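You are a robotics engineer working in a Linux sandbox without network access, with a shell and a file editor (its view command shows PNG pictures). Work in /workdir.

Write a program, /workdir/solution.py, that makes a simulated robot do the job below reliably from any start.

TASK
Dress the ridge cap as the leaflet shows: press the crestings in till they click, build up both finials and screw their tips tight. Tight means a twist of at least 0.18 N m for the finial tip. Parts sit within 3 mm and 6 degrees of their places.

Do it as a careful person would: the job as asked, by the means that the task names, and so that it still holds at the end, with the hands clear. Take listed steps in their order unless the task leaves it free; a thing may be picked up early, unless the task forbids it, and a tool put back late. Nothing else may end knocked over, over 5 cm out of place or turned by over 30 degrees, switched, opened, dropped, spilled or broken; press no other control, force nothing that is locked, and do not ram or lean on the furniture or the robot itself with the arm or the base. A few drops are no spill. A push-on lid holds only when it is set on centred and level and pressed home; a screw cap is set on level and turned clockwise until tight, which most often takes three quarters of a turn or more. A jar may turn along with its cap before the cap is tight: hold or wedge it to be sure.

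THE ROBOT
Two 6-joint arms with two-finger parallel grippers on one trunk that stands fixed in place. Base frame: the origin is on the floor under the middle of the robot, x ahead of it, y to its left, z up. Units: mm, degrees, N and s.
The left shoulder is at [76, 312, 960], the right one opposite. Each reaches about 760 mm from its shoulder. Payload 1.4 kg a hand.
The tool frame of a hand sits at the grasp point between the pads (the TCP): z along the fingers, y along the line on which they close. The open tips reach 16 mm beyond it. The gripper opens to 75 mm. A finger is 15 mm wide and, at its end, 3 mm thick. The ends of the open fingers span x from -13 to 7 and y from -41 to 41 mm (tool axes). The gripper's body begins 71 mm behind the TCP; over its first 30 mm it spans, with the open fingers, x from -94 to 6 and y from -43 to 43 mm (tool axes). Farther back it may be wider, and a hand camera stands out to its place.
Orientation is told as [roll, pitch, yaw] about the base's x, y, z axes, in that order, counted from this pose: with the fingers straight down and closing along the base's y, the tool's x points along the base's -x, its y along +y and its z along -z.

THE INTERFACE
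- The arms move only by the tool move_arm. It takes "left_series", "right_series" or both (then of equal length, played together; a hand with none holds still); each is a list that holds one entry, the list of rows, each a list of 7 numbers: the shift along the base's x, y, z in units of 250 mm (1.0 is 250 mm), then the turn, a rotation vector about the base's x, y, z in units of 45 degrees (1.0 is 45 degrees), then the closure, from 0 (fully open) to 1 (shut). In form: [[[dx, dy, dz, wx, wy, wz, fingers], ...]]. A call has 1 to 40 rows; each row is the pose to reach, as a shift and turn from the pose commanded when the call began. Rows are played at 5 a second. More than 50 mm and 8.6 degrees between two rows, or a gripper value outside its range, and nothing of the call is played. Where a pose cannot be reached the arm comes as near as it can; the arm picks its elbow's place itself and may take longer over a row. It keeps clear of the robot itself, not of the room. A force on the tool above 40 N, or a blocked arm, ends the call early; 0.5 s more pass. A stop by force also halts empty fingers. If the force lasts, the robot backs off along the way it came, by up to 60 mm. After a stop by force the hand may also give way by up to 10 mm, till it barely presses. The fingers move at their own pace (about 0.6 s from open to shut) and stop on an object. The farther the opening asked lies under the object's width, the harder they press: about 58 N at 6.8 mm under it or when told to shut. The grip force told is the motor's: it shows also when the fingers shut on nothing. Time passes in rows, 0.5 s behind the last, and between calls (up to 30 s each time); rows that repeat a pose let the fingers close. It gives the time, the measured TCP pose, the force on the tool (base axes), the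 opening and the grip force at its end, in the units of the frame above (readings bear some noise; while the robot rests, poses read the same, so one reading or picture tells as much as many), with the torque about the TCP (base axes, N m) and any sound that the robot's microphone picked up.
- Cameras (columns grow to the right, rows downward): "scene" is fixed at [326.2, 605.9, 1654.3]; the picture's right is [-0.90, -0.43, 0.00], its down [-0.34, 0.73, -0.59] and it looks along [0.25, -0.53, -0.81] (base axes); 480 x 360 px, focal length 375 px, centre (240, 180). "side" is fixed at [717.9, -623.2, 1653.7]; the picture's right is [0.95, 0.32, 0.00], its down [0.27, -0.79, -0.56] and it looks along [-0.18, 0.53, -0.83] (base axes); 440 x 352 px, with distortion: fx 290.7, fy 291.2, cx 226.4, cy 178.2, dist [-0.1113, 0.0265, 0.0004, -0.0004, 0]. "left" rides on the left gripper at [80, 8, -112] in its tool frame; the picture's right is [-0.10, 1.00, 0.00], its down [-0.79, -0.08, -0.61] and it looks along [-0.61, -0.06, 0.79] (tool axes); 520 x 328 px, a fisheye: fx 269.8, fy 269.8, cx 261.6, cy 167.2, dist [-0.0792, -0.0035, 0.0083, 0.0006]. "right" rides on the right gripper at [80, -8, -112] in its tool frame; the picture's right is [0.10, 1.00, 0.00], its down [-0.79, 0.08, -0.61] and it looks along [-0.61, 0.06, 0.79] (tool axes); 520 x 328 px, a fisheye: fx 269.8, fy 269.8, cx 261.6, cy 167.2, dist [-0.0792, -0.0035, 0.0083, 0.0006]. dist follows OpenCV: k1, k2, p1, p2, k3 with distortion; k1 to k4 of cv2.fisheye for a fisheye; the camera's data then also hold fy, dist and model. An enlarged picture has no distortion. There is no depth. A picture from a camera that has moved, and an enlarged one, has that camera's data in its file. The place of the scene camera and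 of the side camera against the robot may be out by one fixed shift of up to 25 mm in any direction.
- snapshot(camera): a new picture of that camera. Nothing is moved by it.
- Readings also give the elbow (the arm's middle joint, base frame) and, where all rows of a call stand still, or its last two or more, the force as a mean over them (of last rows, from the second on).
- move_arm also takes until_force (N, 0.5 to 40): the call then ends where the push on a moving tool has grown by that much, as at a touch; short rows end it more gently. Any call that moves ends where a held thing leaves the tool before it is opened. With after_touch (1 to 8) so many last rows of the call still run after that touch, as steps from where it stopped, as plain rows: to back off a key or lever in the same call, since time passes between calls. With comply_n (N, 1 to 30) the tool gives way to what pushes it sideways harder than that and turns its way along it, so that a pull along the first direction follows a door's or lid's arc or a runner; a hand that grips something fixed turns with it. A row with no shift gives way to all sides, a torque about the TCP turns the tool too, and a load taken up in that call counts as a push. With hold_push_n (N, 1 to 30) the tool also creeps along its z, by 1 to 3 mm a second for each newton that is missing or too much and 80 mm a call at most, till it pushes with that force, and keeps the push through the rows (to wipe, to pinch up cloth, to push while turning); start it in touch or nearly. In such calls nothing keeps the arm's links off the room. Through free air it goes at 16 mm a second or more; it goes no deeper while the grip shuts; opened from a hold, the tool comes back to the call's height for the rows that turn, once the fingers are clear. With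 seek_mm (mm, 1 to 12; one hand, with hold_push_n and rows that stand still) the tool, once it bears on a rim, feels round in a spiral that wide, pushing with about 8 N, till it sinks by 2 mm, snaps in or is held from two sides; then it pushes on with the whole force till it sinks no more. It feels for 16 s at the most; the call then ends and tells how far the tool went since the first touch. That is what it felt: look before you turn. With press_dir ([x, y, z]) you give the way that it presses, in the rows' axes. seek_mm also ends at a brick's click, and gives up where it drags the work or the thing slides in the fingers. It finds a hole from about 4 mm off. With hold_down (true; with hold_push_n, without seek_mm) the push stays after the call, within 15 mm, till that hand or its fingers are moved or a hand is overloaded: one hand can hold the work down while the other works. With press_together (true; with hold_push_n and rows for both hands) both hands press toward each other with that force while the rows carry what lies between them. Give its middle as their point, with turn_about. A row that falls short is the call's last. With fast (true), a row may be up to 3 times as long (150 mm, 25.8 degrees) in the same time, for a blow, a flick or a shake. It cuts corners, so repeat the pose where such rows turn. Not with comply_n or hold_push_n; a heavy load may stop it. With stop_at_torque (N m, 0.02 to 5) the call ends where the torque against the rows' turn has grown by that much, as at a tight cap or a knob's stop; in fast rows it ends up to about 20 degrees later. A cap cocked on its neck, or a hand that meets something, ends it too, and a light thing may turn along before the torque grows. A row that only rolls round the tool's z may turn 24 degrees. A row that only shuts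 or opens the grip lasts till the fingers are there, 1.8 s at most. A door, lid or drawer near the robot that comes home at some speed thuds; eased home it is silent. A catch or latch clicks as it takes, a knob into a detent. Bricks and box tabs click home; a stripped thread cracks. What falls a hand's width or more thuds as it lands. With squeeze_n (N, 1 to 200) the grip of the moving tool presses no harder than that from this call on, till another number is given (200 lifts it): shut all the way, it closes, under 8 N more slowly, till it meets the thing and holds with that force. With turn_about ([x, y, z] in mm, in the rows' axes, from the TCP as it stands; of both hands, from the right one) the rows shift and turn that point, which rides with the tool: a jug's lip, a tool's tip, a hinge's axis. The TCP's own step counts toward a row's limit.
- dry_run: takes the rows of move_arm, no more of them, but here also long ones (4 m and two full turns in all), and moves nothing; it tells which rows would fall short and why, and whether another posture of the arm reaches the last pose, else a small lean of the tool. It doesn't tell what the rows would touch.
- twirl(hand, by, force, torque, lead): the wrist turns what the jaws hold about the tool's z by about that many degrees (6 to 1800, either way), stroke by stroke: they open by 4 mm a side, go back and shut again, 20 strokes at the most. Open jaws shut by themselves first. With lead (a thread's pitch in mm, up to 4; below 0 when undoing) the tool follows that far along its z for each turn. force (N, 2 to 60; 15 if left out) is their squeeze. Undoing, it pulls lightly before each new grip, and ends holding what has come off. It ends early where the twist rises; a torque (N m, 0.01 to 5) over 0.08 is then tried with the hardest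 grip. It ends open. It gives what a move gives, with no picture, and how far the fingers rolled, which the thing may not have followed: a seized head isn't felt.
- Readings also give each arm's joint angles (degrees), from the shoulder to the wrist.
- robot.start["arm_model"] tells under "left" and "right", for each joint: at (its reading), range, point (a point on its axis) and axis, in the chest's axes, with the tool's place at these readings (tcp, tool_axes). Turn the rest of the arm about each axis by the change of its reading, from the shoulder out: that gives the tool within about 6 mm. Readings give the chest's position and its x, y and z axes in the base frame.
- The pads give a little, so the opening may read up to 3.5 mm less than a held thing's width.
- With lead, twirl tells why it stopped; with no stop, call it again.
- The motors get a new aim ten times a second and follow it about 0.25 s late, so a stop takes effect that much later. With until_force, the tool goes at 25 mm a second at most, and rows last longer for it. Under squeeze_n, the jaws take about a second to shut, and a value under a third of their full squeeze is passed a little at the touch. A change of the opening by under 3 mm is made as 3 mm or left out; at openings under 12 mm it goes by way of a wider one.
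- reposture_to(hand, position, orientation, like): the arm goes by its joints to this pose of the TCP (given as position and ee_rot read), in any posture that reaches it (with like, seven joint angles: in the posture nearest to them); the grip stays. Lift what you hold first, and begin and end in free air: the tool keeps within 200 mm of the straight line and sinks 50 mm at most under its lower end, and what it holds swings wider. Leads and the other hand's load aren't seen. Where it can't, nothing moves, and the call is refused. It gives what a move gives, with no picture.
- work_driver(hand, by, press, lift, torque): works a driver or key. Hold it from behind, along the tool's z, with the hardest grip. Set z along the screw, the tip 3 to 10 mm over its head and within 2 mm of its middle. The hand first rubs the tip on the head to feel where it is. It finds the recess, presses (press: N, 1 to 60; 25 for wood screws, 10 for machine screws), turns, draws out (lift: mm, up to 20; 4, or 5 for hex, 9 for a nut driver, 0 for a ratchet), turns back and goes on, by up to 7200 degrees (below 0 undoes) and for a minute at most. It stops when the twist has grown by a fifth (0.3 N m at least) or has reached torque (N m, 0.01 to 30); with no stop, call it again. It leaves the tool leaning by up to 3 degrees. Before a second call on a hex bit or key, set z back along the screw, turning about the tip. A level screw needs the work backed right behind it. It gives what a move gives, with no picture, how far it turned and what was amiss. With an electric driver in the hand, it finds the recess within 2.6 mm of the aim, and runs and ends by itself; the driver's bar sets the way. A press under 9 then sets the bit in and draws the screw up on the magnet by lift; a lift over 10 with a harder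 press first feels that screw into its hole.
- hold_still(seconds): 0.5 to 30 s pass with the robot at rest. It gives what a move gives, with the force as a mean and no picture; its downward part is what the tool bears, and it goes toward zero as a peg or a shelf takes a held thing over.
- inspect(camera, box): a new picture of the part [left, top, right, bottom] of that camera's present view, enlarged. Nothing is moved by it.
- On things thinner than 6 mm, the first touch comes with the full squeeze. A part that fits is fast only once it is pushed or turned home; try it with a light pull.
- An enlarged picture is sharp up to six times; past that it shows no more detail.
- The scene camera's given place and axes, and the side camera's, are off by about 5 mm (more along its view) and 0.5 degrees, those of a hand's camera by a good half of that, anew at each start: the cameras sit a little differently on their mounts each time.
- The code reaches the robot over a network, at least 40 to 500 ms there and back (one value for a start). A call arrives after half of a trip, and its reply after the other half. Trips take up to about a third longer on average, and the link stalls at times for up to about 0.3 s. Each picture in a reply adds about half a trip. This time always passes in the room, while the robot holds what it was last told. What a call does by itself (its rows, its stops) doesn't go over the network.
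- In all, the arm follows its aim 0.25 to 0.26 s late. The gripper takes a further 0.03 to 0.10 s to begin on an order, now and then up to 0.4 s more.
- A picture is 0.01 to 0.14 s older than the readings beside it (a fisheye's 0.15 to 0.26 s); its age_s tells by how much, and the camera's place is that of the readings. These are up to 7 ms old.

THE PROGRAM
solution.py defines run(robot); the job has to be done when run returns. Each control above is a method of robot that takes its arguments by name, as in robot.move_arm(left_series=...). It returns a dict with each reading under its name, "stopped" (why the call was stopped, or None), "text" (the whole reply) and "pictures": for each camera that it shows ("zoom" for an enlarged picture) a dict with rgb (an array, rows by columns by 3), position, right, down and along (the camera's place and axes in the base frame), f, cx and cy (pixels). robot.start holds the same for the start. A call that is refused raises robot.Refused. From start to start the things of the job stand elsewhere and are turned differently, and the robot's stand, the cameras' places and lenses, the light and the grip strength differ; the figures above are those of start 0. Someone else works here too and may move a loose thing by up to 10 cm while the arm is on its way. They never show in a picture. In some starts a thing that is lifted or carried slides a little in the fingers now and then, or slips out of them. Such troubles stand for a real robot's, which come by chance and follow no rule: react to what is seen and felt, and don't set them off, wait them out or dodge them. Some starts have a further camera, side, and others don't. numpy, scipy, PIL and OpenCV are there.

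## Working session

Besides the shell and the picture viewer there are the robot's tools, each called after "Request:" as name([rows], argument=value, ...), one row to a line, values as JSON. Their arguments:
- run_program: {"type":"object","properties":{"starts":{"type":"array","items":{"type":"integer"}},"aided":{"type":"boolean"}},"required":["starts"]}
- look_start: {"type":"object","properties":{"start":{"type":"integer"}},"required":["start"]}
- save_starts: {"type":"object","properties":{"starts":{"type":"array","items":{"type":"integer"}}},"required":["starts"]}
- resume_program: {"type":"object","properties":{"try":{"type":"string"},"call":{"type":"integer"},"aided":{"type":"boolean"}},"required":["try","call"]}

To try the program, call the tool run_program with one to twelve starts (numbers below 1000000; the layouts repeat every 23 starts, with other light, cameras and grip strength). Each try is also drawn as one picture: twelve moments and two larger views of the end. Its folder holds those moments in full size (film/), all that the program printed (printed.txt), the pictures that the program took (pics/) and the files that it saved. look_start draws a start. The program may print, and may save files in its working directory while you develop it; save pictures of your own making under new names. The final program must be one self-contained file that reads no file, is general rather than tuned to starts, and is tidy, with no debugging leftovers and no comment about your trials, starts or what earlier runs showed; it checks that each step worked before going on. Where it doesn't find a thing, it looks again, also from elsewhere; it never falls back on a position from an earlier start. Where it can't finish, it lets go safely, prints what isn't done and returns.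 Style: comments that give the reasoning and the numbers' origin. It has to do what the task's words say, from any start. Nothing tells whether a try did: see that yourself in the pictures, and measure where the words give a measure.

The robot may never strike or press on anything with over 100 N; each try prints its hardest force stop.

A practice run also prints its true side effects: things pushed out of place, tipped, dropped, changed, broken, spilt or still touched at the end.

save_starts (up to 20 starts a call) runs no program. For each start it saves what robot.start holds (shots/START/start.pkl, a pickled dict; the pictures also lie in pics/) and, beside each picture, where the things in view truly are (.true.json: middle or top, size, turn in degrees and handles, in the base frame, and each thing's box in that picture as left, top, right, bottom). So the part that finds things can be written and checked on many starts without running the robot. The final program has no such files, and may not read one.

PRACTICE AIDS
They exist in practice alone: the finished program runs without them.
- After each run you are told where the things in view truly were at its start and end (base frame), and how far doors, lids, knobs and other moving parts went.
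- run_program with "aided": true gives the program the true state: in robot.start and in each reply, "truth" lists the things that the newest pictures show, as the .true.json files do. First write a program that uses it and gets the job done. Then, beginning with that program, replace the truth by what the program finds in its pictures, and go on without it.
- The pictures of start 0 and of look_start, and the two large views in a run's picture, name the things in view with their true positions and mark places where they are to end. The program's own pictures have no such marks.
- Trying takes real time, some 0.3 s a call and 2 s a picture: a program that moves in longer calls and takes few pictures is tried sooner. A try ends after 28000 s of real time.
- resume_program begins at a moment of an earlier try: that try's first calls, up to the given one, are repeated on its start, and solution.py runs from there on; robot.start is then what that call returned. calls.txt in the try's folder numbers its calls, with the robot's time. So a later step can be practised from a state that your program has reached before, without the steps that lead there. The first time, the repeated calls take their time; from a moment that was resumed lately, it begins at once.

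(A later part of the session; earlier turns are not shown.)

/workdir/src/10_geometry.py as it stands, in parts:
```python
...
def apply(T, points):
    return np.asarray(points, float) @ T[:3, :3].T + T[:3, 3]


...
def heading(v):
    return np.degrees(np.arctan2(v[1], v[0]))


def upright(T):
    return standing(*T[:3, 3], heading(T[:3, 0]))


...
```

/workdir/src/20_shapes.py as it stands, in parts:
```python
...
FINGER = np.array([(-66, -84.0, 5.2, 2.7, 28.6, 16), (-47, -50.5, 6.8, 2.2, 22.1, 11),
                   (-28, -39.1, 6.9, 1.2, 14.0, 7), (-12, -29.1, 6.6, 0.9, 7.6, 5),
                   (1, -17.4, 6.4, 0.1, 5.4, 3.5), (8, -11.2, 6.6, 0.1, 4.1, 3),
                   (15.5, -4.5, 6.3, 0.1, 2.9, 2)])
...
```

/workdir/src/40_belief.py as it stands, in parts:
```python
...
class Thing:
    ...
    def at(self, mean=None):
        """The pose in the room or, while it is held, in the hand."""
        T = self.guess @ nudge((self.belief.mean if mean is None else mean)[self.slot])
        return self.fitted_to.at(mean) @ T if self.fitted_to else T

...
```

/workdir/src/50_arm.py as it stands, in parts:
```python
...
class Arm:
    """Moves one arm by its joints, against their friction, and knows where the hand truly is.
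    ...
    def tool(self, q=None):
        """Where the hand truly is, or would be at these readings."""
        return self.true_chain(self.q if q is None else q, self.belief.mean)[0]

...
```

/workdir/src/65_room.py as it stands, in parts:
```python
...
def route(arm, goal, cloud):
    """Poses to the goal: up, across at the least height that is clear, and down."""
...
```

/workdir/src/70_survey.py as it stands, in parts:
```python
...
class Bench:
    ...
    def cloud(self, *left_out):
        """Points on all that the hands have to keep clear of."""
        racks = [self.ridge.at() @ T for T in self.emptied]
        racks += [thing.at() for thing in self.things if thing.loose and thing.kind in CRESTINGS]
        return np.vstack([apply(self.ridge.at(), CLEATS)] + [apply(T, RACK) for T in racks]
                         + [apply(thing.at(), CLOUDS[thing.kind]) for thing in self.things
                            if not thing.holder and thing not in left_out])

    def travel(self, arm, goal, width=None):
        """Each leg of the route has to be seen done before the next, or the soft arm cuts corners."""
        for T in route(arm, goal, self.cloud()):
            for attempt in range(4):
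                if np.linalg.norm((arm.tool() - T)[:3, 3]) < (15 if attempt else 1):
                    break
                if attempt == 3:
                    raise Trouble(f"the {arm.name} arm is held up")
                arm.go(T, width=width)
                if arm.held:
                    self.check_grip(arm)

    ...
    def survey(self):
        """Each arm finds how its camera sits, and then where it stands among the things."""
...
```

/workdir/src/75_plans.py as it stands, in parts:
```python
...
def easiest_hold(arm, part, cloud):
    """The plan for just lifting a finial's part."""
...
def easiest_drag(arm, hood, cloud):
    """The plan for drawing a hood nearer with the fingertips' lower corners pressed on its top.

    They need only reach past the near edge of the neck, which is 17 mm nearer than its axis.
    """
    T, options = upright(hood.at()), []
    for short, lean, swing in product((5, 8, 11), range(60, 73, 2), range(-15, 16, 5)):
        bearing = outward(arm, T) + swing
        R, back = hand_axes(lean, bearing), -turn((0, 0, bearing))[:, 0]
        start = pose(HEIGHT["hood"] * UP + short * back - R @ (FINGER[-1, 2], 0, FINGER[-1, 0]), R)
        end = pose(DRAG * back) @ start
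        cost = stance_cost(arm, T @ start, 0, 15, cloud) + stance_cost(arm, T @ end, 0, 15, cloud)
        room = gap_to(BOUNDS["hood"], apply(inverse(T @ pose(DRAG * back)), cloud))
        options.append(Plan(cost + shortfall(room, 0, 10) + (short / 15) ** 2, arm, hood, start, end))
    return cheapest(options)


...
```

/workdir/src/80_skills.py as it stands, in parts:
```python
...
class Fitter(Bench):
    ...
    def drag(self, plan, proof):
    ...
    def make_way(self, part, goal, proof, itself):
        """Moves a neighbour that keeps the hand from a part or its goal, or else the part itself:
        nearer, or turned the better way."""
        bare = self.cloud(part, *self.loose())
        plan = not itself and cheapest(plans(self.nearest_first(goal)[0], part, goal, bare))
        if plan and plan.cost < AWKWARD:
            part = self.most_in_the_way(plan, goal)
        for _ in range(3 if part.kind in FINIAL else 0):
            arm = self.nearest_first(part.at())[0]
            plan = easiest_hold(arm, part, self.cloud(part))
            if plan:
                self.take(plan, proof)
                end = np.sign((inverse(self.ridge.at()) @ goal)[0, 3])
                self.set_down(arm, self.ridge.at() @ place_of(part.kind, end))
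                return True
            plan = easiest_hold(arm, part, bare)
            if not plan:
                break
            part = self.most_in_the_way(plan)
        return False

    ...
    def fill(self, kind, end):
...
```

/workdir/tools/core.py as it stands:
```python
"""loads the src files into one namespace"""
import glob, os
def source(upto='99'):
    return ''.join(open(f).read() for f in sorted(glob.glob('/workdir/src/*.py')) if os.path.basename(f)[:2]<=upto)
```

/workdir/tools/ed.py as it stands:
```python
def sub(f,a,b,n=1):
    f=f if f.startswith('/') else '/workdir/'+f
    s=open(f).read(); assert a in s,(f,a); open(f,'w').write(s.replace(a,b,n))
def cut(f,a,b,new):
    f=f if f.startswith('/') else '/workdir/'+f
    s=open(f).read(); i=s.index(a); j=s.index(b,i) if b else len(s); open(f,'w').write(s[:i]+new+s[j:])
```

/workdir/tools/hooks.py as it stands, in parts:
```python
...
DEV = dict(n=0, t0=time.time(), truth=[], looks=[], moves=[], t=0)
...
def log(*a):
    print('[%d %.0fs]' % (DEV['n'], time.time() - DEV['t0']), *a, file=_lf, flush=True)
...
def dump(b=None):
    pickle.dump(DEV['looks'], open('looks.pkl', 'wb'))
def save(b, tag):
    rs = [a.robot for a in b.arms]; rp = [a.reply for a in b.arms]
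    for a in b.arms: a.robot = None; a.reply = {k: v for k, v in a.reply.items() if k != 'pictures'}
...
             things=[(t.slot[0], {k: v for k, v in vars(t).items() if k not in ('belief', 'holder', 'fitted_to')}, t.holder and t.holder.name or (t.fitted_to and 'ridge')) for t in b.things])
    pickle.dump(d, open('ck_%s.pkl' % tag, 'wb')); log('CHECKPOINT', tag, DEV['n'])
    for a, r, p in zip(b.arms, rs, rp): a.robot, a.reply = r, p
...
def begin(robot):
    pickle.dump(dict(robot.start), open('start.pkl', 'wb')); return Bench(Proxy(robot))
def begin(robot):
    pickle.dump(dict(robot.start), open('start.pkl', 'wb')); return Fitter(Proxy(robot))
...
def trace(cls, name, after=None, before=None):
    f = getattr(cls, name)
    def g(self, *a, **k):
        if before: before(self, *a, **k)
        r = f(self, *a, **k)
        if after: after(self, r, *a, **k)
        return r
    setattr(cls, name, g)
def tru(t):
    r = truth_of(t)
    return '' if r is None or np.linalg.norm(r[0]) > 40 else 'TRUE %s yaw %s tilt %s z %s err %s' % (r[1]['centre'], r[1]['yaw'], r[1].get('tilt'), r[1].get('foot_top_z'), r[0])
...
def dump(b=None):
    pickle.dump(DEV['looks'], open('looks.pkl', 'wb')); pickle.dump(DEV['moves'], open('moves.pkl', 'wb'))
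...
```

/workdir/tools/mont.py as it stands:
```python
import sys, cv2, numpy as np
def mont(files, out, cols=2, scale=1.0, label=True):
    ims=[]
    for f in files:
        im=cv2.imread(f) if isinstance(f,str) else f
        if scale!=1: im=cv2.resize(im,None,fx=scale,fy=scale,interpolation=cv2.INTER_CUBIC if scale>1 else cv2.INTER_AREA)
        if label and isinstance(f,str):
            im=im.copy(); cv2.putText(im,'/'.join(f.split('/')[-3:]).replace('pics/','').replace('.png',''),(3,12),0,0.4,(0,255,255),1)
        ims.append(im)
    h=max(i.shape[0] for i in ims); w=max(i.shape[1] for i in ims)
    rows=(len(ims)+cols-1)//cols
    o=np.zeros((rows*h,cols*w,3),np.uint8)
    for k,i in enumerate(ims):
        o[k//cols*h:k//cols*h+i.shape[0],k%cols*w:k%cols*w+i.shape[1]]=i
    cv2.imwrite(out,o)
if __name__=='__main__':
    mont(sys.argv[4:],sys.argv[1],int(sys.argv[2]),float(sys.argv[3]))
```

```bash
cd /workdir && cat src/30_pictures.py src/40_belief.py src/60_eyes.py
```

```text
# ---------------------------------------------------------------- pictures

class View:
    """One picture with its lens, and the edges in it."""

    def __init__(self, picture):
        self.rgb = picture["rgb"]
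        self.size = np.array(self.rgb.shape[1::-1])
        U, _, V = np.linalg.svd(np.column_stack([picture[k] for k in ("right", "down", "along")]))
        self.told_pose = pose(picture["position"], U @ V)
        self.focal = np.array([picture["f"], picture.get("fy", picture["f"])])
        self.centre = np.array([picture["cx"], picture["cy"]]) - 0.5
        self.fisheye = None
        if picture.get("model") == "fisheye":
            self.fisheye = np.r_[picture["dist"][::-1], 1.0]
        # The root evens out the contrast of edges in light and in shade.
        self.image = cv2.GaussianBlur(np.sqrt(self.rgb.astype(np.float32) * 255), (0, 0), 0.8)
        self._edge_maps = {}

    def pixels(self, points):
        """Where points of the camera's frame show in the picture."""
        across, depth = points[..., :2], points[..., 2:]
        if self.fisheye is None:
            return across / np.maximum(depth, 1e-3) * self.focal + self.centre
        r = np.linalg.norm(across, axis=-1, keepdims=True) + 1e-9
        angle = np.arctan2(r, depth)
        bent = angle * np.polyval(self.fisheye, np.minimum(angle, 1.4) ** 2)
        return across * bent / r * self.focal + self.centre

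    def rays(self, pixels):
        """The directions, in the camera's frame, in which pixels of the fisheye look."""
        m = (np.asarray(pixels, float) - self.centre) / self.focal
        angle = bent = np.linalg.norm(m, axis=-1, keepdims=True)
        for _ in range(8):
            angle = bent / np.polyval(self.fisheye, np.minimum(angle, 1.4) ** 2)
        return np.concatenate([unit(m) * np.sin(angle), np.cos(angle)], -1)

    def shows(self, points, margin=3):
        at = self.pixels(points)
        # The fisheye's picture turns black some 60 degrees off its axis.
        return ((at > margin) & (at < self.size - 1 - margin)).all(-1) & (unit(points)[..., 2] > 0.5)

    def edge_offsets(self, at, normals, sign, reach):
        """How far along its normal each point has its likeliest edge, and that edge's strength.

        sign is 1 where the picture should get darker along the normal, -1 brighter, 0 either.
        """
        steps = np.arange(-reach - 2, reach + 2.1)
        along = normals[:, ::-1] * (-1, 1)
        profile = 0
        for aside in (-2, 0, 2):
            P = ((at + aside * along)[:, None] + steps[:, None] * normals[:, None]).astype(np.float32)
            profile += cv2.remap(self.image, P[..., 0], P[..., 1], cv2.INTER_LINEAR,
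                                 borderMode=cv2.BORDER_REPLICATE) / 3
        slope = (profile[:, 2:] - profile[:, :-2]) / 2
        strength = np.sqrt((slope ** 2).mean(2))
        before, here, after = strength[:, :-2], strength[:, 1:-1], strength[:, 2:]
        steps = steps[2:-2]
        peak = np.where((here >= before) & (here > after), here, 0)
        merit = peak / (peak + 2.5) * np.exp(-0.5 * (steps / (0.7 * reach)) ** 2)
        merit *= np.where(slope[:, 1:-1, 2] * sign[:, None] > 0, 0.5, 1)
        best = np.arange(len(at)), merit.argmax(1)
        curve = np.minimum(before[best] - 2 * here[best] + after[best], -1e-6)
        offset = steps[best[1]] + np.clip(0.5 * (before[best] - after[best]) / curve, -0.5, 0.5)
        return offset, peak[best]

    def edge_maps(self, shrink):
        """How much of an edge there is near each pixel of the picture shrunk by that factor.

        Maps 0 to 15 are for the ways in which it may get brighter, 16 to 23 for edges of either
        sign. The mean over all ways is taken off, so that clutter earns nothing.
        """
        if shrink not in self._edge_maps:
            small = cv2.resize(self.image, None, fx=1 / shrink, fy=1 / shrink,
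                               interpolation=cv2.INTER_AREA).min(2)
            gx, gy = cv2.Sobel(small, cv2.CV_32F, 1, 0) / 8, cv2.Sobel(small, cv2.CV_32F, 0, 1) / 8
            size = np.hypot(gx, gy) + 1e-3
            maps = []
            for a in np.arange(16, dtype=np.float32) * np.float32(np.pi / 8):
                m = size / (size + 4) * np.maximum((gx * np.cos(a) + gy * np.sin(a)) / size, 0) ** 6
                maps.append(cv2.GaussianBlur(cv2.dilate(m, np.ones((3, 3))), (0, 0), 1))
            maps = np.array(maps)
            opposite = np.roll(maps, 8, 0)
            maps = np.concatenate([np.maximum(maps, 0.5 * opposite),
                                   0.7 * np.maximum(maps, opposite)[:8]]) - maps.mean(0)
            maps[:, [0, -1]] = maps[:, :, [0, -1]] = 0
            self._edge_maps[shrink] = maps
        return self._edge_maps[shrink]


def hidden(points, solids):
    """Which points of the camera's frame lie behind any of the solids (shape, pose)."""
    result = np.zeros(len(points), bool)
    distance = np.linalg.norm(points, axis=1)
    rays = points / distance[:, None]
    for shape, T in solids:
        middle = apply(T, shape.middle)
        near = np.nonzero(~result & (np.linalg.norm(np.cross(rays, middle), axis=1) < shape.radius))[0]
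        if len(near):
            t = apply(T, shape.corners)[shape.triangles[shape.facing(T)]]
            walls = np.cross(t, np.roll(t, -1, 1))
            a, b, c = (rays[near] @ walls[:, k].T for k in range(3))
            i, j = np.nonzero((a <= 0) & (b <= 0) & (c <= 0))
            depth = (walls[j, 0] * t[j, 2]).sum(1) / (a[i, j] + b[i, j] + c[i, j] - 1e-12)
            result[near[i[(depth > 0) & (depth < distance[near[i]] - 0.6)]]] = True
    return result


Contour = namedtuple("Contour", "own points at normals rim sign")


def contour(view, shape, T, others=(), most=300):
    """Points on the outline and the creases of a shape, as far as the view should show them.

    They come in the shape's own frame, in the camera's and in pixels, with outward normals.
    """
    front = shape.facing(T)[shape.faces_at]
    rim = front[:, 0] != front[:, 1]
    edges = np.nonzero(rim | (shape.creased & front[:, 0]))[0]
    A, B = (apply(T, shape.corners[shape.edges[edges, k]]) for k in (0, 1))
    length = np.linalg.norm(unit(A) - unit(B), axis=1) * view.focal[0]
    ends = np.cumsum(length)
    stations = np.arange(2, ends[-1], 4.0)
    i = np.searchsorted(ends, stations)
    points = B[i] + (A - B)[i] * ((ends[i] - stations) / length[i])[:, None]
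    keep = np.nonzero(view.shows(points))[0]
    keep = keep[::1 + len(keep) // (2 * most)]
    keep = keep[~hidden(points[keep], [*others, (shape, T)])]
    i, points = i[keep], points[keep]
    at = view.pixels(points)
    normals = unit(view.pixels(points + 0.01 * unit(B - A)[i]) - at)[:, ::-1] * (1, -1)
    outward = shape.normals[shape.faces_at[edges[i]]].sum(1) @ T[:3, :3].T
    flip = (normals * (view.pixels(points + 0.01 * outward) - at)).sum(1) < 0
    normals[flip] *= -1
    return Contour(apply(inverse(T), points), points, at, normals, rim[edges[i]],
                   (rim * shape.tone)[edges[i]])

# ---------------------------------------------------------------- what is believed

class Belief:
    """One Gaussian over all that is known only roughly: the arms' errors and the things' poses.

    Every picture ties the arm that took it to the things in it, so each sharpens the other.
    """

    def __init__(self):
        self.mean, self.cov = np.zeros(0), np.zeros((0, 0))

    def add(self, sigma, mean=0.0):
        slot = np.arange(len(sigma)) + len(self.mean)
        self.mean, self.cov = np.pad(self.mean, (0, len(slot))), np.pad(self.cov, (0, len(slot)))
        self.reset(slot, sigma, mean)
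        return slot

    def reset(self, slot, sigma, mean=0.0):
        self.mean[slot] = mean
        self.cov[slot], self.cov[:, slot] = 0, 0
        self.loosen(slot, sigma)

    def loosen(self, slot, sigma):
        self.cov[slot, slot] += np.square(sigma)

    def fade(self, slot, sigma, kept):
        """Lets errors that wander within sigma keep only that share of their value."""
        self.mean[slot] *= kept
        self.cov[slot] *= np.reshape(kept, (-1, 1))
        self.cov[:, slot] *= kept
        self.loosen(slot, sigma * np.sqrt(1 - np.square(kept)))


class Thing:
    """A part or the ridge. Its pose is kept in the room's frame, or in that of the hand that holds
    it, or in that of the ridge once it is fitted to it."""

    def __init__(self, belief):
        self.belief, self.slot = belief, belief.add(np.ones(6))
        self.kind, self.guess, self.holder, self.fitted_to = None, np.eye(4), None, None

    @property
    def shape(self):
        return (LIFTED if self.holder else SHAPES)[self.kind]

    @property
    def loose(self):
        return not self.holder and not self.fitted_to and self.kind != "ridge"

    def put(self, T, shift, rise, tilt, yaw, holder=None, fitted_to=None):
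        """Starts afresh from that pose, with these doubts (mm and degrees)."""
        self.guess, self.holder, self.fitted_to = T, holder, fitted_to
        self.belief.reset(self.slot, self.doubts(shift, rise, tilt, yaw))

    def doubts(self, shift, rise, tilt, yaw):
        turned = self.kind in FINIAL[1:]
        return np.array([shift, shift, rise, tilt, tilt, 0.01 if turned else yaw])

    def may_slide(self, shift, swing):
        """Allows for a slide between the pads and a swing about them; the jaws prevent the rest."""
        rates = twist_rates(inverse(self.guess) @ pose(PAD))
        rates *= (shift, 0.1 * shift, shift, 0.3 * swing, swing, 0.3 * swing)
        self.belief.cov[np.ix_(self.slot, self.slot)] += rates @ rates.T

    def at(self, mean=None):
        """The pose in the room or, while it is held, in the hand."""
        T = self.guess @ nudge((self.belief.mean if mean is None else mean)[self.slot])
        return self.fitted_to.at(mean) @ T if self.fitted_to else T

    def in_room(self):
        return self.holder.tool() @ self.at() if self.holder else self.at()

    def spot(self, margin=12):
        """Its middle in the room, and how far round that a picture of it should reach."""
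        return apply(self.in_room(), self.shape.middle), self.shape.radius + margin

# ---------------------------------------------------------------- seeing

def pixel_rates(view, outline):
    """How the outline's pixels move with a small motion in the camera's frame: points x 2 x 6."""
    shifts = np.stack([view.pixels(outline.points + 0.01 * e) - outline.at for e in np.eye(3)], -1) / 0.01
    return np.concatenate([shifts, np.radians(np.cross(outline.points[:, None], shifts))], -1)


class Look:
    """The pictures that one hand takes from one pose, and what follows from them."""

    def __init__(self, arm, things):
        self.arm, self.belief, self.things = arm, arm.belief, things
        arm.rest()
        self.wide = View(arm.robot.snapshot(camera=arm.name)["pictures"][arm.name])
        self.views = [self.wide]
        arm.note_pose(self.wide.told_pose @ inverse(arm.told_mount), arm.q)
        self.torques = arm.weight_torques(arm.q)
        # Any move takes up the joints' play anew, and a long one changes all of their wander.
        kept = np.exp(-0.15 * (arm.unseen > 0.05) - arm.unseen.max() / 25)
        self.belief.fade(arm.wander, WANDER, kept)
        self.belief.fade(arm.sway, SWAY, np.full(3, kept.min()))
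        arm.unseen = np.zeros(6)
        self.quality, self.seen, self.proof = {}, {}, {}

    def camera(self, mean=None):
        mean = self.belief.mean if mean is None else mean
        tool = self.arm.true_chain(self.arm.q, mean, self.torques)[0]
        return tool @ self.arm.told_mount @ nudge(mean[self.arm.mount])

    def layout(self, mean):
        """For each thing and finger: its shape, its pose in the camera's frame, and how that
        pose moves with the belief. Also the solids of the hand that screen them."""
        arm = self.arm
        tool, points, axes = arm.true_chain(arm.q, mean, self.torques)
        hand = inverse(arm.told_mount @ nudge(mean[arm.mount]))
        room = hand @ inverse(tool)
        on_hand = np.zeros((6, len(mean)))
        on_hand[:, arm.mount] = -np.eye(6)
        axes = axes @ room[:3, :3].T
        joints = -np.vstack([np.radians(np.cross(apply(room, points), axes)).T, axes.T])
        in_room = on_hand.copy()
        for slot, factor in ((arm.offset, 1), (arm.wander, 1), (arm.sag, self.torques), (arm.play, arm.way)):
            in_room[:, slot] = joints * factor
        in_room[:3, arm.base] = in_room[:3, arm.sway] = -room[:3, :3]

        items = {}
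        for thing in self.things:
            if thing.holder in (None, arm):
                frame, rates = (hand, on_hand.copy()) if thing.holder else (room, in_room.copy())
                T = frame @ thing.at(mean)
                for mover in filter(None, (thing, thing.fitted_to)):
                    M = frame @ mover.at(mean)
                    rates[:, mover.slot] = twist_rates(M @ pose(R=turn(-mean[mover.slot[3:]])))
                items[thing] = thing.shape, T, rates
        screens = {"palm": (PALM, hand)}
        for side in (1, -1):
            T = hand @ pose((0, side * arm.width / 2, 0))
            items[side], screens[side] = (FINGERS[side], T, on_hand), (FINGER_SCREENS[side], T)
        screens.update({key: item[:2] for key, item in items.items() if key not in screens})
        return items, screens

    def outlines(self, views, targets, mean, most=300):
        items, screens = self.layout(mean)
        for view in views:
            for target in targets:
                shape, T, rates = items[target]
                if view.shows(apply(T, shape.corners), -60).any():
                    others = [solid for key, solid in screens.items() if key != target]
                    outline = contour(view, shape, T, others, most)
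                    if len(outline.at) >= 8:
                        yield view, target, outline, rates

    def enlarge(self, point, half):
        """Takes an enlarged picture of what lies within half mm of a point of the room."""
        point = apply(inverse(self.camera()), point)
        size = self.wide.size
        reach = np.clip(half * self.wide.focal[0] / np.linalg.norm(point), 44, size[1] / 2 - 1)
        middle = np.clip(self.wide.pixels(point), reach, size - reach)
        box = np.r_[middle - reach, middle + reach].astype(int).tolist()
        self.views.append(View(self.arm.robot.inspect(camera=self.arm.name, box=box)["pictures"]["zoom"]))
        return self.views[-1]

    def search(self, view, targets, draws=3000, finest=1, boldness=1.0):
        """Searches all that the belief allows for the best match of the outlines with the edges.

        It breeds from the best of many random draws, on ever finer edge maps. Returns the belief's
        mean for the best match, and its score.
        """
        mean = self.belief.mean
        found = list(self.outlines([view], targets, mean, 100))
        if not found:
            return mean, 0.0
        thin = slice(None, None, 1 + sum(len(outline.at) for _, _, outline, _ in found) // 250)
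        at, normals, sign = (np.concatenate([getattr(outline, field) for _, _, outline, _ in found])[thin]
                             for field in ("at", "normals", "sign"))
        root = np.linalg.cholesky(self.belief.cov) * boldness
        moves = np.concatenate([pixel_rates(view, outline) @ (rates @ root)
                                for _, _, outline, rates in found])[thin]
        # Only the few mixes of unknowns that move the outlines most are searched.
        U, spread, mixes = np.linalg.svd(moves.reshape(2 * len(at), -1), full_matrices=False)
        moves, mixes = (U[:, :7] * spread[:7]).T.astype(np.float32), mixes[:7]
        spread = spread[:7] / np.sqrt(len(at))
        way = np.round(np.arctan2(normals[:, 1], normals[:, 0]) / (np.pi / 8)).astype(int)
        layer = np.where(sign == 0, 16 + way % 8, (way + 8 * (sign > 0)) % 16)

        random = np.random.default_rng(0)
        crowd = random.normal(size=(draws, len(spread)))
        shrink = max(finest, 2 ** int(np.log2(max(np.linalg.norm(spread) / 6, 1))))
        while shrink >= finest:
            maps = view.edge_maps(shrink)
            for _ in range(4):
                P = ((crowd.astype(np.float32) @ moves).reshape(len(crowd), -1, 2) + at + 0.5) / shrink
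                P = np.clip(P.astype(np.int32), 0, np.array(maps.shape[:0:-1]) - 1)
                score = maps[layer, P[..., 1], P[..., 0]].mean(1) - 0.004 * (crowd ** 2).sum(1)
                best = crowd[np.argsort(-score)[:max(draws // 100, 15)]]
                scatter = 0.5 / np.hypot(spread / (1.5 * shrink), 2)
                young = np.repeat(best, 12, 0)
                crowd = np.vstack([best, young + random.normal(size=young.shape) * scatter])
            shrink //= 2
        return mean + root @ (best[0] @ mixes), score.max()

    def refine(self, views, targets, mean, reaches=(6, 4, 3, 2)):
        """Draws the outlines onto the nearest edges, sought within ever fewer pixels.

        Returns the new mean and covariance. self.quality then tells for each target which share
        of its outline lies on an edge, and self.seen how many points that was judged by.
        """
        prior = np.linalg.inv(self.belief.cov)
        for reach in reaches:
            H, pull = prior.copy(), prior @ (self.belief.mean - mean)
            hits = dict.fromkeys(targets, 0.0)
            self.seen.update(hits)
            for view, target, outline, rates in self.outlines(views, targets, mean):
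                # The shapes are right to about 0.15 mm and the edges to about half a pixel.
                grain = max(0.55, 0.15 * view.focal[0] / np.linalg.norm(outline.points, axis=1).mean())
                offset, strength = view.edge_offsets(outline.at, outline.normals, outline.sign,
                                                     round(reach * grain / 0.55))
                sigma = grain * max(1, reach / 2)
                weight = np.clip((strength - 0.5) / 3, 0, 1) / (1 + (offset / sigma) ** 2) ** 2
                # Neighbouring points share their errors, so a long outline counts for few of them.
                weight *= min(0.5, 30 / len(offset)) / sigma ** 2
                J = (pixel_rates(view, outline) * outline.normals[..., None]).sum(1)
                H += rates.T @ (J.T * weight @ J) @ rates
                pull += rates.T @ (J.T @ (weight * offset))
                worth = np.where(outline.rim, 1, 0.4)
                hits[target] += worth @ ((np.abs(offset) < 2 * grain) & (strength > 1))
                self.seen[target] += worth.sum()
            cov = np.linalg.inv(H)
            mean = mean + cov @ pull
        self.quality = {target: hits[target] / max(self.seen[target], 1) for target in targets}
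        return mean, (cov + cov.T) / 2

    def accept(self, views, targets, mean, reaches=(6, 4, 3, 2)):
        """Refines and believes. self.proof keeps each target's best quality in any picture."""
        self.belief.mean, self.belief.cov = self.refine(views, targets, mean, reaches)
        for target in targets:
            self.proof[target] = max(self.proof.get(target, 0), self.quality[target])

    def on_level(self, pixels, height):
        """The points at that height over the table which pixels of the wide picture show."""
        camera = self.camera()
        rays = self.wide.rays(pixels) @ camera[:3, :3].T
        return camera[:3, 3] + rays * (TABLE + height - camera[2, 3]) / np.minimum(rays[..., 2:], -0.05)

    def masks(self):
        """Which pixels of the wide picture are white, which dark, and which show the work area
        with nothing known in front of it."""
        pixels = np.stack(np.meshgrid(*[np.arange(n) for n in self.wide.size]), -1)
        points = self.on_level(pixels, 0)
        free = on_work_area(points)
        points = apply(inverse(self.camera()), points)
        free &= self.wide.shows(points)
        screened = hidden(points[::2, ::2].reshape(-1, 3), self.layout(self.belief.mean)[1].values())
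        screened = screened.reshape(free[::2, ::2].shape).astype(np.uint8)
        free &= cv2.resize(cv2.dilate(screened, np.ones((5, 5))), self.wide.size) == 0
        rgb = cv2.GaussianBlur(self.wide.rgb, (0, 0), 0.7).astype(float)
        # Most of the work area is bare mat. The parts are about twice or half as bright.
        mat = np.median(rgb[free], 0) if free.any() else np.full(3, 128)
        white = rgb.min(2) > 1.42 * mat.min()
        return white, rgb.max(2) < 0.62 * mat.max(), free
```

```bash
cd /workdir && cat tools/hooks.py; cat tools/lay.py; cat /tmp/pl.py; cat /tmp/d.py; cat tools/x1.py tools/x2.py; cat build.sh L E; ls runs | tail -8
```

```text
# ---- development hooks
import pickle, time, os, traceback, copy
np.set_printoptions(precision=2, suppress=True, linewidth=200)
DEV = dict(n=0, t0=time.time(), truth=[], looks=[], moves=[], t=0)
_lf = open('log.txt', 'w')
def log(*a):
    print('[%d %.0fs]' % (DEV['n'], time.time() - DEV['t0']), *a, file=_lf, flush=True)
class Proxy:
    def __init__(s, r): s._r = r; s.start = r.start; s.Refused = r.Refused; DEV['truth0'] = r.start.get('truth')
    def __getattr__(s, name):
        f = getattr(s._r, name)
        def g(**k):
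            r = f(**k); DEV['n'] += 1
            if r.get('truth'): DEV['truth'] = r['truth']
            for p in r.get('pictures', {}).values(): p['n'] = DEV['n']
            if name not in ('snapshot', 'inspect'):
                extra = {a: b for a, b in r.items() if not a.startswith(('left_', 'right_', 'chest', 'left joints', 'right joints')) and a not in ('t', 'text', 'stopped', 'pictures', 'truth', 'stops so far')}
                if extra: log('EXTRA', extra)
            return r
        return g
_vi = View.__init__
def _v(self, p): _vi(self, p); self.n = p.get('n', 0); self.pic = {k: v for k, v in p.items() if k != 'rgb'}
View.__init__ = _v
def nm(t): return t.kind if isinstance(t, Thing) else 'f%d' % t
def overlay(look, view, targets, tag=''):
    im = view.rgb[..., ::-1].copy(); k = 2 if view.fisheye is not None else 1
    im = cv2.resize(im, None, fx=k, fy=k, interpolation=cv2.INTER_CUBIC)
    for v, t, o, _ in look.outlines([view], targets, look.belief.mean):
        off, st = view.edge_offsets(o.at, o.normals, o.sign, 3)
        for p, a, b in zip(o.at, off, st):
            cv2.circle(im, tuple(np.round(((p + .5) * k - .5) * 8).astype(int)), 8, (0, 200, 0) if abs(a) < 1.5 and b > 1 else (0, 0, 255), -1, cv2.LINE_AA, 3)
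    cv2.imwrite('o%04d%s.jpg' % (view.n, tag), im)
_acc = Look.accept
def _a(self, views, targets, mean, *a, **k):
    arm = self.arm
    rec = dict(arm=arm.name, q=arm.q, way=arm.way, width=arm.width, mean0=self.belief.mean.copy(), mean1=mean.copy(), views=[(v.n, v.pic) for v in views],
               things=[(t.kind, t.slot, t.guess if not t.fitted_to else t.fitted_to.at() @ t.guess, t.holder and t.holder.name, t in targets) for t in self.things], told_mount=arm.told_mount, sig0=np.sqrt(np.diag(self.belief.cov)))
    before = arm.tool(); r = _acc(self, views, targets, mean, *a, **k); after = arm.tool()
    rec.update(mean=self.belief.mean.copy(), tool=after, quality={nm(t): self.quality[t] for t in targets}); DEV['looks'].append(rec)
    log('  fit', arm.name[0], [v.n for v in views], 'd', after[:3, 3] - before[:3, 3], turn_of(after @ inverse(before)),
        ' '.join('%s:%.2f/%d' % (nm(t), self.quality[t], self.seen[t]) for t in targets if self.seen[t]))
    for v in views: overlay(self, v, targets)
    return r
Look.accept = _a
def truth_of(t, truth=None):
    T = t.at() if t.holder is None else t.holder.tool() @ t.at(); best = None
    for d in truth or DEV['truth']:
        if t.kind in d['name'].replace('cresting', ''):
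            lo, hi = t.shape.corners.min(0), t.shape.corners.max(0)
            if t.kind in CRESTINGS: lo[2] = -TENON
            e = apply(T, (lo + hi) / 2) - d['centre']
            if best is None or np.linalg.norm(e) < np.linalg.norm(best[0]): best = e, d
    return best
def report(b, truth=None):
    for t in b.things:
        T = t.at(); r = truth_of(t, truth)
        log('   ', t.kind, T[:3, 3], 'yaw %.1f' % heading(T[:3, 0]), '' if r is None or np.linalg.norm(r[0]) > 60 else ('err', r[0], r[1]['yaw']))
    for a in b.arms:
        m = b.belief.mean; log(a.name, 'off', m[a.offset], 'sag', m[a.sag], 'play', m[a.play], 'base', m[a.base], 'mount', m[a.mount], 'lead', a.lead, a.droop)
def dump(b=None):
    pickle.dump(DEV['looks'], open('looks.pkl', 'wb'))
def save(b, tag):
    rs = [a.robot for a in b.arms]; rp = [a.reply for a in b.arms]
    for a in b.arms: a.robot = None; a.reply = {k: v for k, v in a.reply.items() if k != 'pictures'}
    d = dict(belief=(b.belief.mean, b.belief.cov), emptied=b.emptied, n=DEV['n'],
             arms=[{k: v for k, v in vars(a).items() if k not in ('belief', 'robot', 'held', 'other')} for a in b.arms],
             things=[(t.slot[0], {k: v for k, v in vars(t).items() if k not in ('belief', 'holder', 'fitted_to')}, t.holder and t.holder.name or (t.fitted_to and 'ridge')) for t in b.things])
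    pickle.dump(d, open('ck_%s.pkl' % tag, 'wb')); log('CHECKPOINT', tag, DEV['n'])
    for a, r, p in zip(b.arms, rs, rp): a.robot, a.reply = r, p
def restore(robot, d, start):
    keep = robot.start; robot.start = start; b = Fitter(robot); robot.start = keep
    b.belief.mean, b.belief.cov = d['belief']; b.emptied = d['emptied']; DEV['n'] = d['n']
    for a, v in zip(b.arms, d['arms']): vars(a).update(v)
    pool = {t.slot[0]: t for t in [b.ridge] + b.spare}
    for s, v, h in d['things']:
        t = pool.pop(s); vars(t).update(v); b.things.append(t)
        if h == 'ridge': t.fitted_to = b.ridge
        for a in b.arms:
            if a.name == h: t.holder, a.held = a, t
    b.spare = list(pool.values())
    return b
def resume(robot, run, tag):
    d = pickle.load(open('/workdir/runs/%s/ck_%s.pkl' % (run, tag), 'rb'))
    st = pickle.load(open('/workdir/runs/%s/start.pkl' % run, 'rb')); pickle.dump(st, open('start.pkl', 'wb')); return restore(Proxy(robot), d, st)
def begin(robot):
    pickle.dump(dict(robot.start), open('start.pkl', 'wb')); return Bench(Proxy(robot))
def begin(robot):
    pickle.dump(dict(robot.start), open('start.pkl', 'wb')); return Fitter(Proxy(robot))
_set = Arm.settle
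def _s(self, goal, point, tol, *a, **k):
    n = DEV['n']; m0 = self.off_by(goal, point, np.ones(6))[0]; r = _set(self, goal, point, tol, *a, **k)
    log('  settle', m0, '->', self.off_by(goal, point, np.ones(6))[0], 'tries', DEV['n'] - n, 'J3 %.0f' % self.q[2]); return r
Arm.settle = _s
def state(a, goal=None, tag=''):
    T = a.tool(); s = ''
    if a.held and goal is not None:
        E = inverse(goal) @ T @ a.held.at(); s = 'part %s %s' % (E[:3, 3], turn_of(E))
    log(tag, 'tool', T[:3, 3], s, 'F', a.reply[a.name + '_contact_force'], 'w', a.width, a.squeeze, 'lag', a.aim - a.q)
def trace(cls, name, after=None, before=None):
    f = getattr(cls, name)
    def g(self, *a, **k):
        if before: before(self, *a, **k)
        r = f(self, *a, **k)
        if after: after(self, r, *a, **k)
        return r
    setattr(cls, name, g)
def tru(t):
    r = truth_of(t)
    return '' if r is None or np.linalg.norm(r[0]) > 40 else 'TRUE %s yaw %s tilt %s z %s err %s' % (r[1]['centre'], r[1]['yaw'], r[1].get('tilt'), r[1].get('foot_top_z'), r[0])
def pstate(b, arm, place, tag):
    E = inverse(b.ridge.at() @ place) @ arm.held.in_room()
    log(tag, arm.held.kind, 'off', E[:3, 3], turn_of(E), 'F', arm.reply[arm.name + '_contact_force'], 'w', arm.width, 'J3 %.0f' % arm.q[2], tru(arm.held))
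trace(Fitter, 'take', lambda b, r, p, *a: log('TAKEN', p.part.kind, 'w', p.arm.width, 'in-hand off', (p.put @ p.part.at())[:3, 3], turn_of(p.put @ p.part.at()), tru(p.part)),
      lambda b, p, *a: log('PLAN', p.part.kind, p.arm.name, '%.2f' % p.cost, 'lean %.1f' % angle_between(p.take[:3, 2], -UP), p.part.at()[:3, 3], 'bearing %.0f' % heading((p.part.at() @ p.take)[:3, 2])))
trace(Fitter, 'set_down', lambda b, r, arm, goal: log('SETDOWN', [(t.kind, t.at()[:2, 3].round(), tru(t)) for t in b.loose() if np.linalg.norm(t.at()[:2, 3] - arm.tool()[:2, 3]) < 75]))
trace(Fitter, 'line_up', lambda b, r, arm, place, *a, **k: pstate(b, arm, place, 'LINED'))
for _n in ('enter', 'press', 'lower'): trace(Fitter, _n, lambda b, r, arm, place, _n=_n: pstate(b, arm, place, _n.upper()))
def _fitted(b, r, kind, end, *a, **k):
    t = [t for t in b.things if t.kind == kind and t.fitted_to and np.sign(t.guess[0, 3]) == end][0]
    log('FITTED', kind, end, b.belief.mean[t.slot], 'proof %.2f' % DEV['proof'].get(t, -1), tru(t)); save(b, '%s%d' % (kind, end))
trace(Fitter, 'fit', _fitted)
trace(Fitter, 'recover', None, lambda b, *a: save(b, 'trouble%d' % DEV['n']))
trace(Bench, 'survey', lambda b, r: (log('SURVEYED missing', b.missing()), save(b, 'survey')))
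trace(Bench, 'identify', lambda b, r, look, px: log('  ident', r and (r.kind, r.at()[:3, 3].round(), '%.2f' % look.quality[r]), look.on_level(px, 25).round()))
trace(Arm, 'sync', lambda a, r: log('  sync', a.name, a.aim_known))
_pr = print
def print(*a, **k):
    _pr(*a, **k)
    if 'file' not in k: log('TROUBLE' if 'again' in a[0] else 'PRINT', *a)

_snd = Arm.send
def _sn(self, aims, closures, **o):
    q0, a0 = self.q.copy(), self.aim.copy(); r = _snd(self, aims, closures, **o)
    import sys; f = sys._getframe(1); L = f.f_locals
    DEV['moves'].append(dict(n=DEV['n'], arm=self.name, by=f.f_code.co_name, q0=q0, a0=a0, aims=np.array(aims), q=self.q.copy(), done=r, held=self.held and self.held.kind, free=L.get('free'), path=np.array(L['path']) if 'path' in L else None,
        tq=self.weight_torques(self.q), unit=self.yield_under(UP, self.q), F=self.reply[self.name + '_contact_force'], M=self.reply[self.name + '_ft_torque'], t=self.reply['t'], w=self.width, tool=self.tool()))
    return r
Arm.send = _sn
def dump(b=None):
    pickle.dump(DEV['looks'], open('looks.pkl', 'wb')); pickle.dump(DEV['moves'], open('moves.pkl', 'wb'))
# ---- truth watch: a thing is new if nothing of its name has been seen within 4 mm of there
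SEEN = {}
def watch(truth):
    held = [a.held.kind for a in DEV['b'].arms if a.held] if DEV.get('b') else []
    for d in truth:
        c = np.array(d['centre']); L = SEEN.setdefault(d['name'], [])
        if not L or min(np.linalg.norm(c - e) for e in L) > 4:
            if DEV['n'] > 80 and not any(h in d['name'].replace('cresting', '') for h in held): log('MOVED', d['name'], c, 'yaw', d['yaw'], 'tilt', d.get('tilt'))
            L.append(c)
_pg = Proxy.__getattr__
def _g(s, name):
    f = _pg(s, name)
    def g(**k):
        r = f(**k)
        if r.get('truth'): watch(r['truth'])
        return r
    return g
Proxy.__getattr__ = _g
_bi = Bench.__init__
def _b(self, robot): _bi(self, robot); DEV['b'] = self; watch(robot.start.get('truth') or [])
Bench.__init__ = _b
_lk = Bench.look
def _l(self, arm, *spots):
    H = arm.held and arm.held.at(); r = _lk(self, arm, *spots); DEV['proof'] = r.proof
    import sys; f = sys._getframe(1)
    if f.f_code.co_name == 'sight': log('  sight', f.f_locals['part'].kind, '%.2f' % r.proof[f.f_locals['part']])
    if arm.held:
        E = inverse(H) @ arm.held.at()
        if np.linalg.norm(E[:3, 3]) > 1.5 or np.linalg.norm(turn_of(E)) > 2.5 or r.proof[arm.held] < .4: log('INHAND', arm.held.kind, E[:3, 3], turn_of(E), 'q %.2f' % r.proof[arm.held], 'w', arm.width, tru(arm.held))
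    if f.f_code.co_name == 'measure': log('  tip h %.1f' % self.off_place(f.f_locals['tip'], f.f_locals['place'])[2], 'ridge', self.ridge.at()[:3, 3], tru(f.f_locals['tip']))
    return r
Bench.look = _l
trace(Fitter, 'tighten', lambda b, r, arm, arc: log('TIGHTEN', r, arm.twist, len(arc)))
trace(Fitter, 'screw', lambda b, r, arm, tip, place: log('SCREWED h %.1f' % (inverse(b.ridge.at() @ place) @ tip.at())[2, 3], tru(tip)))
def fitted(b, kind, end): return any(t.kind == kind and t.fitted_to and np.sign(t.guess[0, 3]) == end for t in b.things)
def go_on(b, kinds=CRESTINGS + FINIAL):
    for kind in kinds:
        for end in (1, -1):
            if not fitted(b, kind, end): b.fill(kind, end)
def few_strokes(n):
    global STROKES; STROKES = n; f = Fitter.screw
    def g(*a):
        try: f(*a)
        except Trouble as e:
            if 'tight' not in str(e): raise
    Fitter.screw = g
_run = run
def run(robot):
    try: pickle.dump(dict(robot.start), open('start.pkl', 'wb')); _run(Proxy(robot))
    except Exception: log(traceback.format_exc())
    finally: dump()
exec(open('/workdir/tools/offline.py').read())
import time
LAY=pickle.load(open('/workdir/v/lay.pkl','rb'))
def layout(n,seed=0,cls=None):
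    """a bench with the things of layout n at their true places; seed>0 jitters them"""
    rng=np.random.default_rng(seed*100+n)
    b=(cls or Fitter)(Fake(n)); b.ridge.kind='ridge'
    b.ridge.put(standing(667+(rng.uniform(-12,12) if seed else 0),-47+(rng.uniform(-12,12) if seed else 0),TABLE,90+(rng.uniform(-3,3) if seed else 0)),1,1,1,1); b.things.append(b.ridge)
    L=[([k for k in HEIGHT if k in a.replace('cresting','')][0],np.array(c[:2],float),y) for a,c,y in LAY[n]]
    r=[l for l in L if l[0] in('clover','lily') and l[1][1]<-50]; L.append(('ring',(r[0][1]+r[1][1])/2,r[0][2]))
    L.append(('tip',None,0))
    def add(k,xy,yaw):
        t=b.spare.pop(); t.kind=k; T=standing(*xy,TABLE+(RACK_TOP if k in CRESTINGS else 0),yaw)
        if k=='hood': T=T@pose((-15,0,0))
        t.put(T,1,1,1,1); b.things.append(t)
    rad=lambda k: 55 if k=='hood' else 25
    for k,xy,yaw in sorted(L,key=lambda l:(l[0] not in CRESTINGS,l[0]!='hood',l[1] is None)):
        if k not in CRESTINGS and (xy is None or seed):
            side=-1 if xy is None else np.sign(xy[1])
            for _ in range(500):
                c=np.array([rng.uniform(672,815),-47+side*rng.uniform(305,440)]) if k=='hood' else np.array([rng.uniform(435,660),-47+side*rng.uniform(215,495)])
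                cl=np.vstack([apply(b.ridge.at(),CLEATS)]+[apply(t.at(),CLOUDS[t.kind]) for t in b.things]+[apply(t.at(),RACK) for t in b.things if t.kind in CRESTINGS])
                if np.linalg.norm(cl[:,:2]-c,axis=1).min()>rad(k)+28: break
            xy=c
            if k=='hood': yaw=side*90+rng.uniform(-36,36)
        add(k,xy,yaw or 0)
    return b
exec(open('/workdir/tools/lay.py').read())
class Dry(Fitter):
    def search(s,*a): pass
    def take(s,plan,proof): s.last=plan; s.out.append('%s%s:%.1f/%.0f'%(plan.part.kind[:2],plan.arm.name[0],plan.cost,angle_between(plan.take[:3,2],-UP))); plan.part.was=plan.part.at(); plan.part.put(inverse(plan.put),1,1,1,1,holder=plan.arm); plan.arm.held=plan.part
    def set_down(s,arm,goal):
        part=arm.held; visited=[t.at()[:3,3] for t in s.loose()]+2*[goal[:3,3]]
        spot=cheapest(spots_for(arm,part.kind,inverse(part.at()),goal,visited,s.cloud()))
        if not spot: raise Trouble('no room')
        s.out.append('SHIFT(%d,%d>%d,%d c%.1f)'%(*part.was[:2,3],*spot[1][:2,3],spot[0])); part.put(spot[1],1,1,1,1); arm.held=None
for a in sys.argv[1:]:
    n,seed=map(int,a.split('/')); b=layout(n,seed,Dry); b.out=[]; b.emptied=[inverse(b.ridge.at())@t.at() for t in b.loose(*CRESTINGS)]; t0=time.time()
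    for kind in CRESTINGS+FINIAL:
        for end in (1,-1):
            part=max(b.loose(kind),key=lambda t:end*t.at()[1,3])
            if not(seed and kind in CRESTINGS):
              try: arm=b.fetch(kind,end,0); part=arm.held; arm.held=None
              except Trouble as e: b.out.append(kind.upper()+'%d! %s'%(end,e))
            for arm in b.arms: arm.held=None
            part.put(place_of(kind,end),1,1,1,1,fitted_to=b.ridge)
    print(a,'%.0fs'%(time.time()-t0),' '.join(o for i,o in enumerate(b.out) if 'SHIFT' in o or '!' in o or float(o[4:].split('/')[0])>2.2 or 'SHIFT' in ''.join(b.out[max(i-1,0):i+2])),flush=True)
exec(open('/workdir/tools/offline.py').read())
os.chdir('/tmp'); exec(open('/workdir/tools/hooks.py').read().replace("_run = run","_run=None"))
class R: start=None; Refused=Exception
for run_ in ('037_start4','037_start9'):
    b=resume(R(),run_,'survey'); hood=min(b.loose('hood'),key=lambda t:t.at()[1,3]); a=b.arms[1]
    print([(t.kind,t.at()[:2,3].round()) for t in b.loose() if t.at()[1,3]<0])
    for cl in (b.cloud(hood),b.cloud(*b.loose())):
      for f in (easiest_hold,easiest_drag):
        p=f(a,hood,cl)
        if p: T=hood.at()@p.take; print(f.__name__,'%.2f'%p.cost,T[:3,3],angle_between(T[:3,2],-UP),heading(T[:3,2]),a.joints_for(T,a.zero)[0],gaps(a,T,0,cl),gaps(a,hood.at()@p.put,0,cl))
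        else: print(f.__name__,None)
few_strokes(3)
def run(robot):
  try:
    b = begin(robot); a = b.arms[1]; R = a.robot
    def P(x, z=830, lean=68): return pose((x, -450, z), hand_axes(lean, -11))
    a.go(beside(a, 600, 450, 1000, 60, 11)); a.go(P(740, 900)); a.go(P(750, 880))
    def show(tag): log(tag, a.chain(a.q)[0][:3, 3], 'lean %.1f' % angle_between(a.chain(a.q)[0][:3, 2], -UP), a.q[1:4], (a.aim - a.q)[1:4], 't', a.reply['t'])
    def watch_(tag, n):
        show(tag)
        for k in range(n): a.note(R.hold_still(seconds=0.5)); show('    ')
    def to(j3, rate, z=880):
        xs = np.arange(740, 800, .1); best = min(xs[::5], key=lambda x: abs(a.joints_for(P(x, z))[0][2] - j3) + 100 * (a.joints_for(P(x, z))[1] > .5)); q = a.joints_for(P(best, z))[0]
        n = 1 + int(np.abs(q - a.q).max() / rate); a.follow([a.q + (q - a.q) * k / n for k in range(1, n + 1)], free=False); return q
    for j3, rate in ((35, 1), (26, 1), (20, 1)):
        q = to(j3, rate); watch_('to %d goal %s' % (j3, a.chain(q)[0][:3, 3]), 3); a.rest(); watch_('rest', 2)
    for j, d in ((1, .5), (1, .5), (1, -.5), (3, 1), (3, -1), (0, .3)):
        q = a.q.copy(); q[j] += d; a.follow([q], free=False); watch_('J%d %.1f' % (j + 1, d), 2)
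    q = to(45, 1); watch_('back', 2)
    q = to(20, 4); watch_('fast', 6)
  except Exception: log(traceback.format_exc())
#!/bin/sh
# usage: build.sh [dev files...]
cd /workdir
if [ $# -gt 0 ]; then (echo "import os; os.environ['OMP_NUM_THREADS']=os.environ['OPENBLAS_NUM_THREADS']='1'"; cat src/*.py tools/hooks.py "$@") > solution.py; else cat src/*.py > solution.py; fi
python3 -m py_compile solution.py
#!/bin/sh
# short log of a run
cd /workdir; for d in runs/$1*; do echo "== $d"; grep -v "  sync\|  fit\|  settle\|CHECKP" $d/log.txt | sed 's/TRUE.*yaw/T yaw/; s/  */ /g' | cut -c1-${W:-200} | tail -${2:-1000}; cat $d/printed.txt; done
#!/bin/sh
# events of a run: E 034_start1 [pattern] [max lines]
cd /workdir; for d in runs/$1*; do echo "== $d"; grep -E "${2:-TROUBLE|FITTED|Error|SCREW|thud}" $d/log.txt | sed 's/TRUE//; s/  */ /g; s/\.0\b//g' | cut -c1-${W:-150} | head -${3:-60}; done
034_start1
034_start2
035_start3
035_start4
036_start4
037_start4
037_start9
038_start9
```

```bash
cd /workdir && sed -i 's/class R: start=None/class R: start={}/' /tmp/d.py && cat tools/offline.py | head -30; ./build.sh; python3 /tmp/d.py; ls runs/037_start4 | head -20
```

```text
import sys, os; sys.path.insert(0,'/workdir/tools'); os.environ['OMP_NUM_THREADS']='1'
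import core, pickle, json
exec(core.source())
from mont import mont
np.set_printoptions(precision=2,suppress=True,linewidth=200)
class Fake:
    def __init__(s,n=0): s.start=pickle.load(open(f'/workdir/shots/{n}/start.pkl','rb'))
[('globe', array([ 631., -382.])), ('tip', array([ 530., -404.])), ('collar', array([ 505., -336.])), ('pedestal', array([ 455., -407.])), ('washer', array([ 549., -500.])), ('hood', array([ 796., -453.]))]
easiest_hold None
easiest_drag 3.89 [ 773.11 -450.61  805.65] 69.95396642092595 -6.792133358049017 [-12.29  82.23  37.82  -8.87  84.74  -3.66] (np.float64(1000.0), np.float64(9.64323601538365)) (np.float64(52.175391848951136), np.float64(9.671362377292894))
easiest_hold None
easiest_drag 3.64 [ 773.83 -448.67  806.08] 67.95901103515686 -11.795905491515505 [-10.9   83.46  33.5   -3.89  90.74  -1.47] (np.float64(1000.0), np.float64(14.707554934841028)) (np.float64(1000.0), np.float64(14.732601329673116))
[('hood', array([ 799., -414.])), ('globe', array([ 553., -335.])), ('tip', array([ 646., -369.])), ('collar', array([ 580., -404.])), ('pedestal', array([ 457., -448.])), ('washer', array([ 614., -519.]))]
easiest_hold None
easiest_drag 4.37 [ 776.13 -414.51  805.3 ] 67.98044619531777 1.2386076380982185 [-11.15  83.99  33.05  -2.81  78.31  -3.62] (np.float64(1000.0), np.float64(13.56908751144033)) (np.float64(21.10977768134586), np.float64(9.818456566775303))
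easiest_hold None
easiest_drag 3.15 [ 776.39 -410.51  805.3 ] 67.98167338534384 -8.762731988208136 [-8.47 82.18 36.93 -5.37 90.07  1.2 ] (np.float64(1000.0), np.float64(13.566130570005953)) (np.float64(75.86488153732351), np.float64(13.577325823572664))
calls.txt
ck_survey.pkl
ck_trouble126.pkl
ck_trouble127.pkl
film
film.png
log.txt
looks.pkl
moves.pkl
o0004.jpg
o0005.jpg
o0006.jpg
o0007.jpg
o0008.jpg
o0010.jpg
o0011.jpg
o0013.jpg
o0014.jpg
o0015.jpg
o0016.jpg
```

View /workdir/start0/pics/000_scene.png

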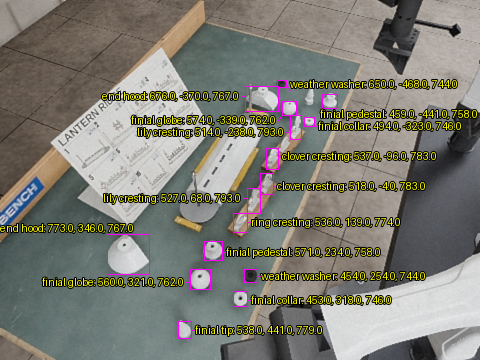

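```bash
cd /workdir && cp -r src /tmp/src_bak3 && PYTHONPATH=tools python3 - <<'E'
from ed import *
sub('src/80_skills.py','''            plan = easiest_hold(arm, part, bare)
            if not plan:
''','''            plan = easiest_drag(arm, part, self.cloud(part))
            if plan:
                self.drag(plan, proof)
                return True
            plan = easiest_hold(arm, part, bare) or easiest_drag(arm, part, bare)
            if not plan:
''')
sub('src/75_plans.py','''    T, options = upright(hood.at()), []
    for short, lean, swing in product((5, 8, 11), range(60, 73, 2), range(-15, 16, 5)):
''','''    T, options = upright(hood.at()), []
    for short, lean, swing in product((5, 8, 11), range(60, 73, 2), range(-15, 16, 5)) if hood.kind == "hood" else ():
''')
sub('src/70_survey.py','''        for T in route(arm, goal, self.cloud()):
            for attempt in range(4):
                if np.linalg.norm((arm.tool() - T)[:3, 3]) < (15 if attempt else 1):
                    break
''','''        legs = route(arm, goal, self.cloud())
        for T in legs:
            for attempt in range(4):
                if np.linalg.norm((arm.tool() - T)[:3, 3]) < (15 if attempt else 1 if T is not legs[-1] else 0):
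                    break
''')
E
cat >> tools/hooks.py <<'E'
E
cat > tools/x2.py <<'E'
_go = Arm.follow
def _f(self, *a, **k):
    r = _go(self, *a, **k)
    import sys
    f = sys._getframe(1)
    if f.f_code.co_name == 'go': f = f.f_back
    if f.f_code.co_name == 'drag':
        hood = f.f_locals['hood']; c = apply(self.tool(), (FINGER[-1, 2], 0, FINGER[-1, 0])) - hood.at()[:3, 3]
        log('DRAGSTEP', r, 'corner', c, 'F', self.reply[self.name + '_contact_force'], 'J3 %.0f' % self.q[2])
    return r
Arm.follow = _f
trace(Fitter, 'drag', lambda b, r, p, *a: log('DRAGGED', p.part.at()[:3, 3], heading(p.part.at()[:3, 0]), tru(p.part)), lambda b, p, *a: (log('DRAG', p.cost, p.part.at()[:3, 3], heading(p.part.at()[:3, 0])), save(b, 'drag%d' % DEV['n'])))
def run(robot):
  try:
    b = begin(robot); b.survey(); b.fill('hood', -1)
  except Exception: log(traceback.format_exc())
  finally: dump()
E
./build.sh tools/x2.py
```

```text
(no output)
```

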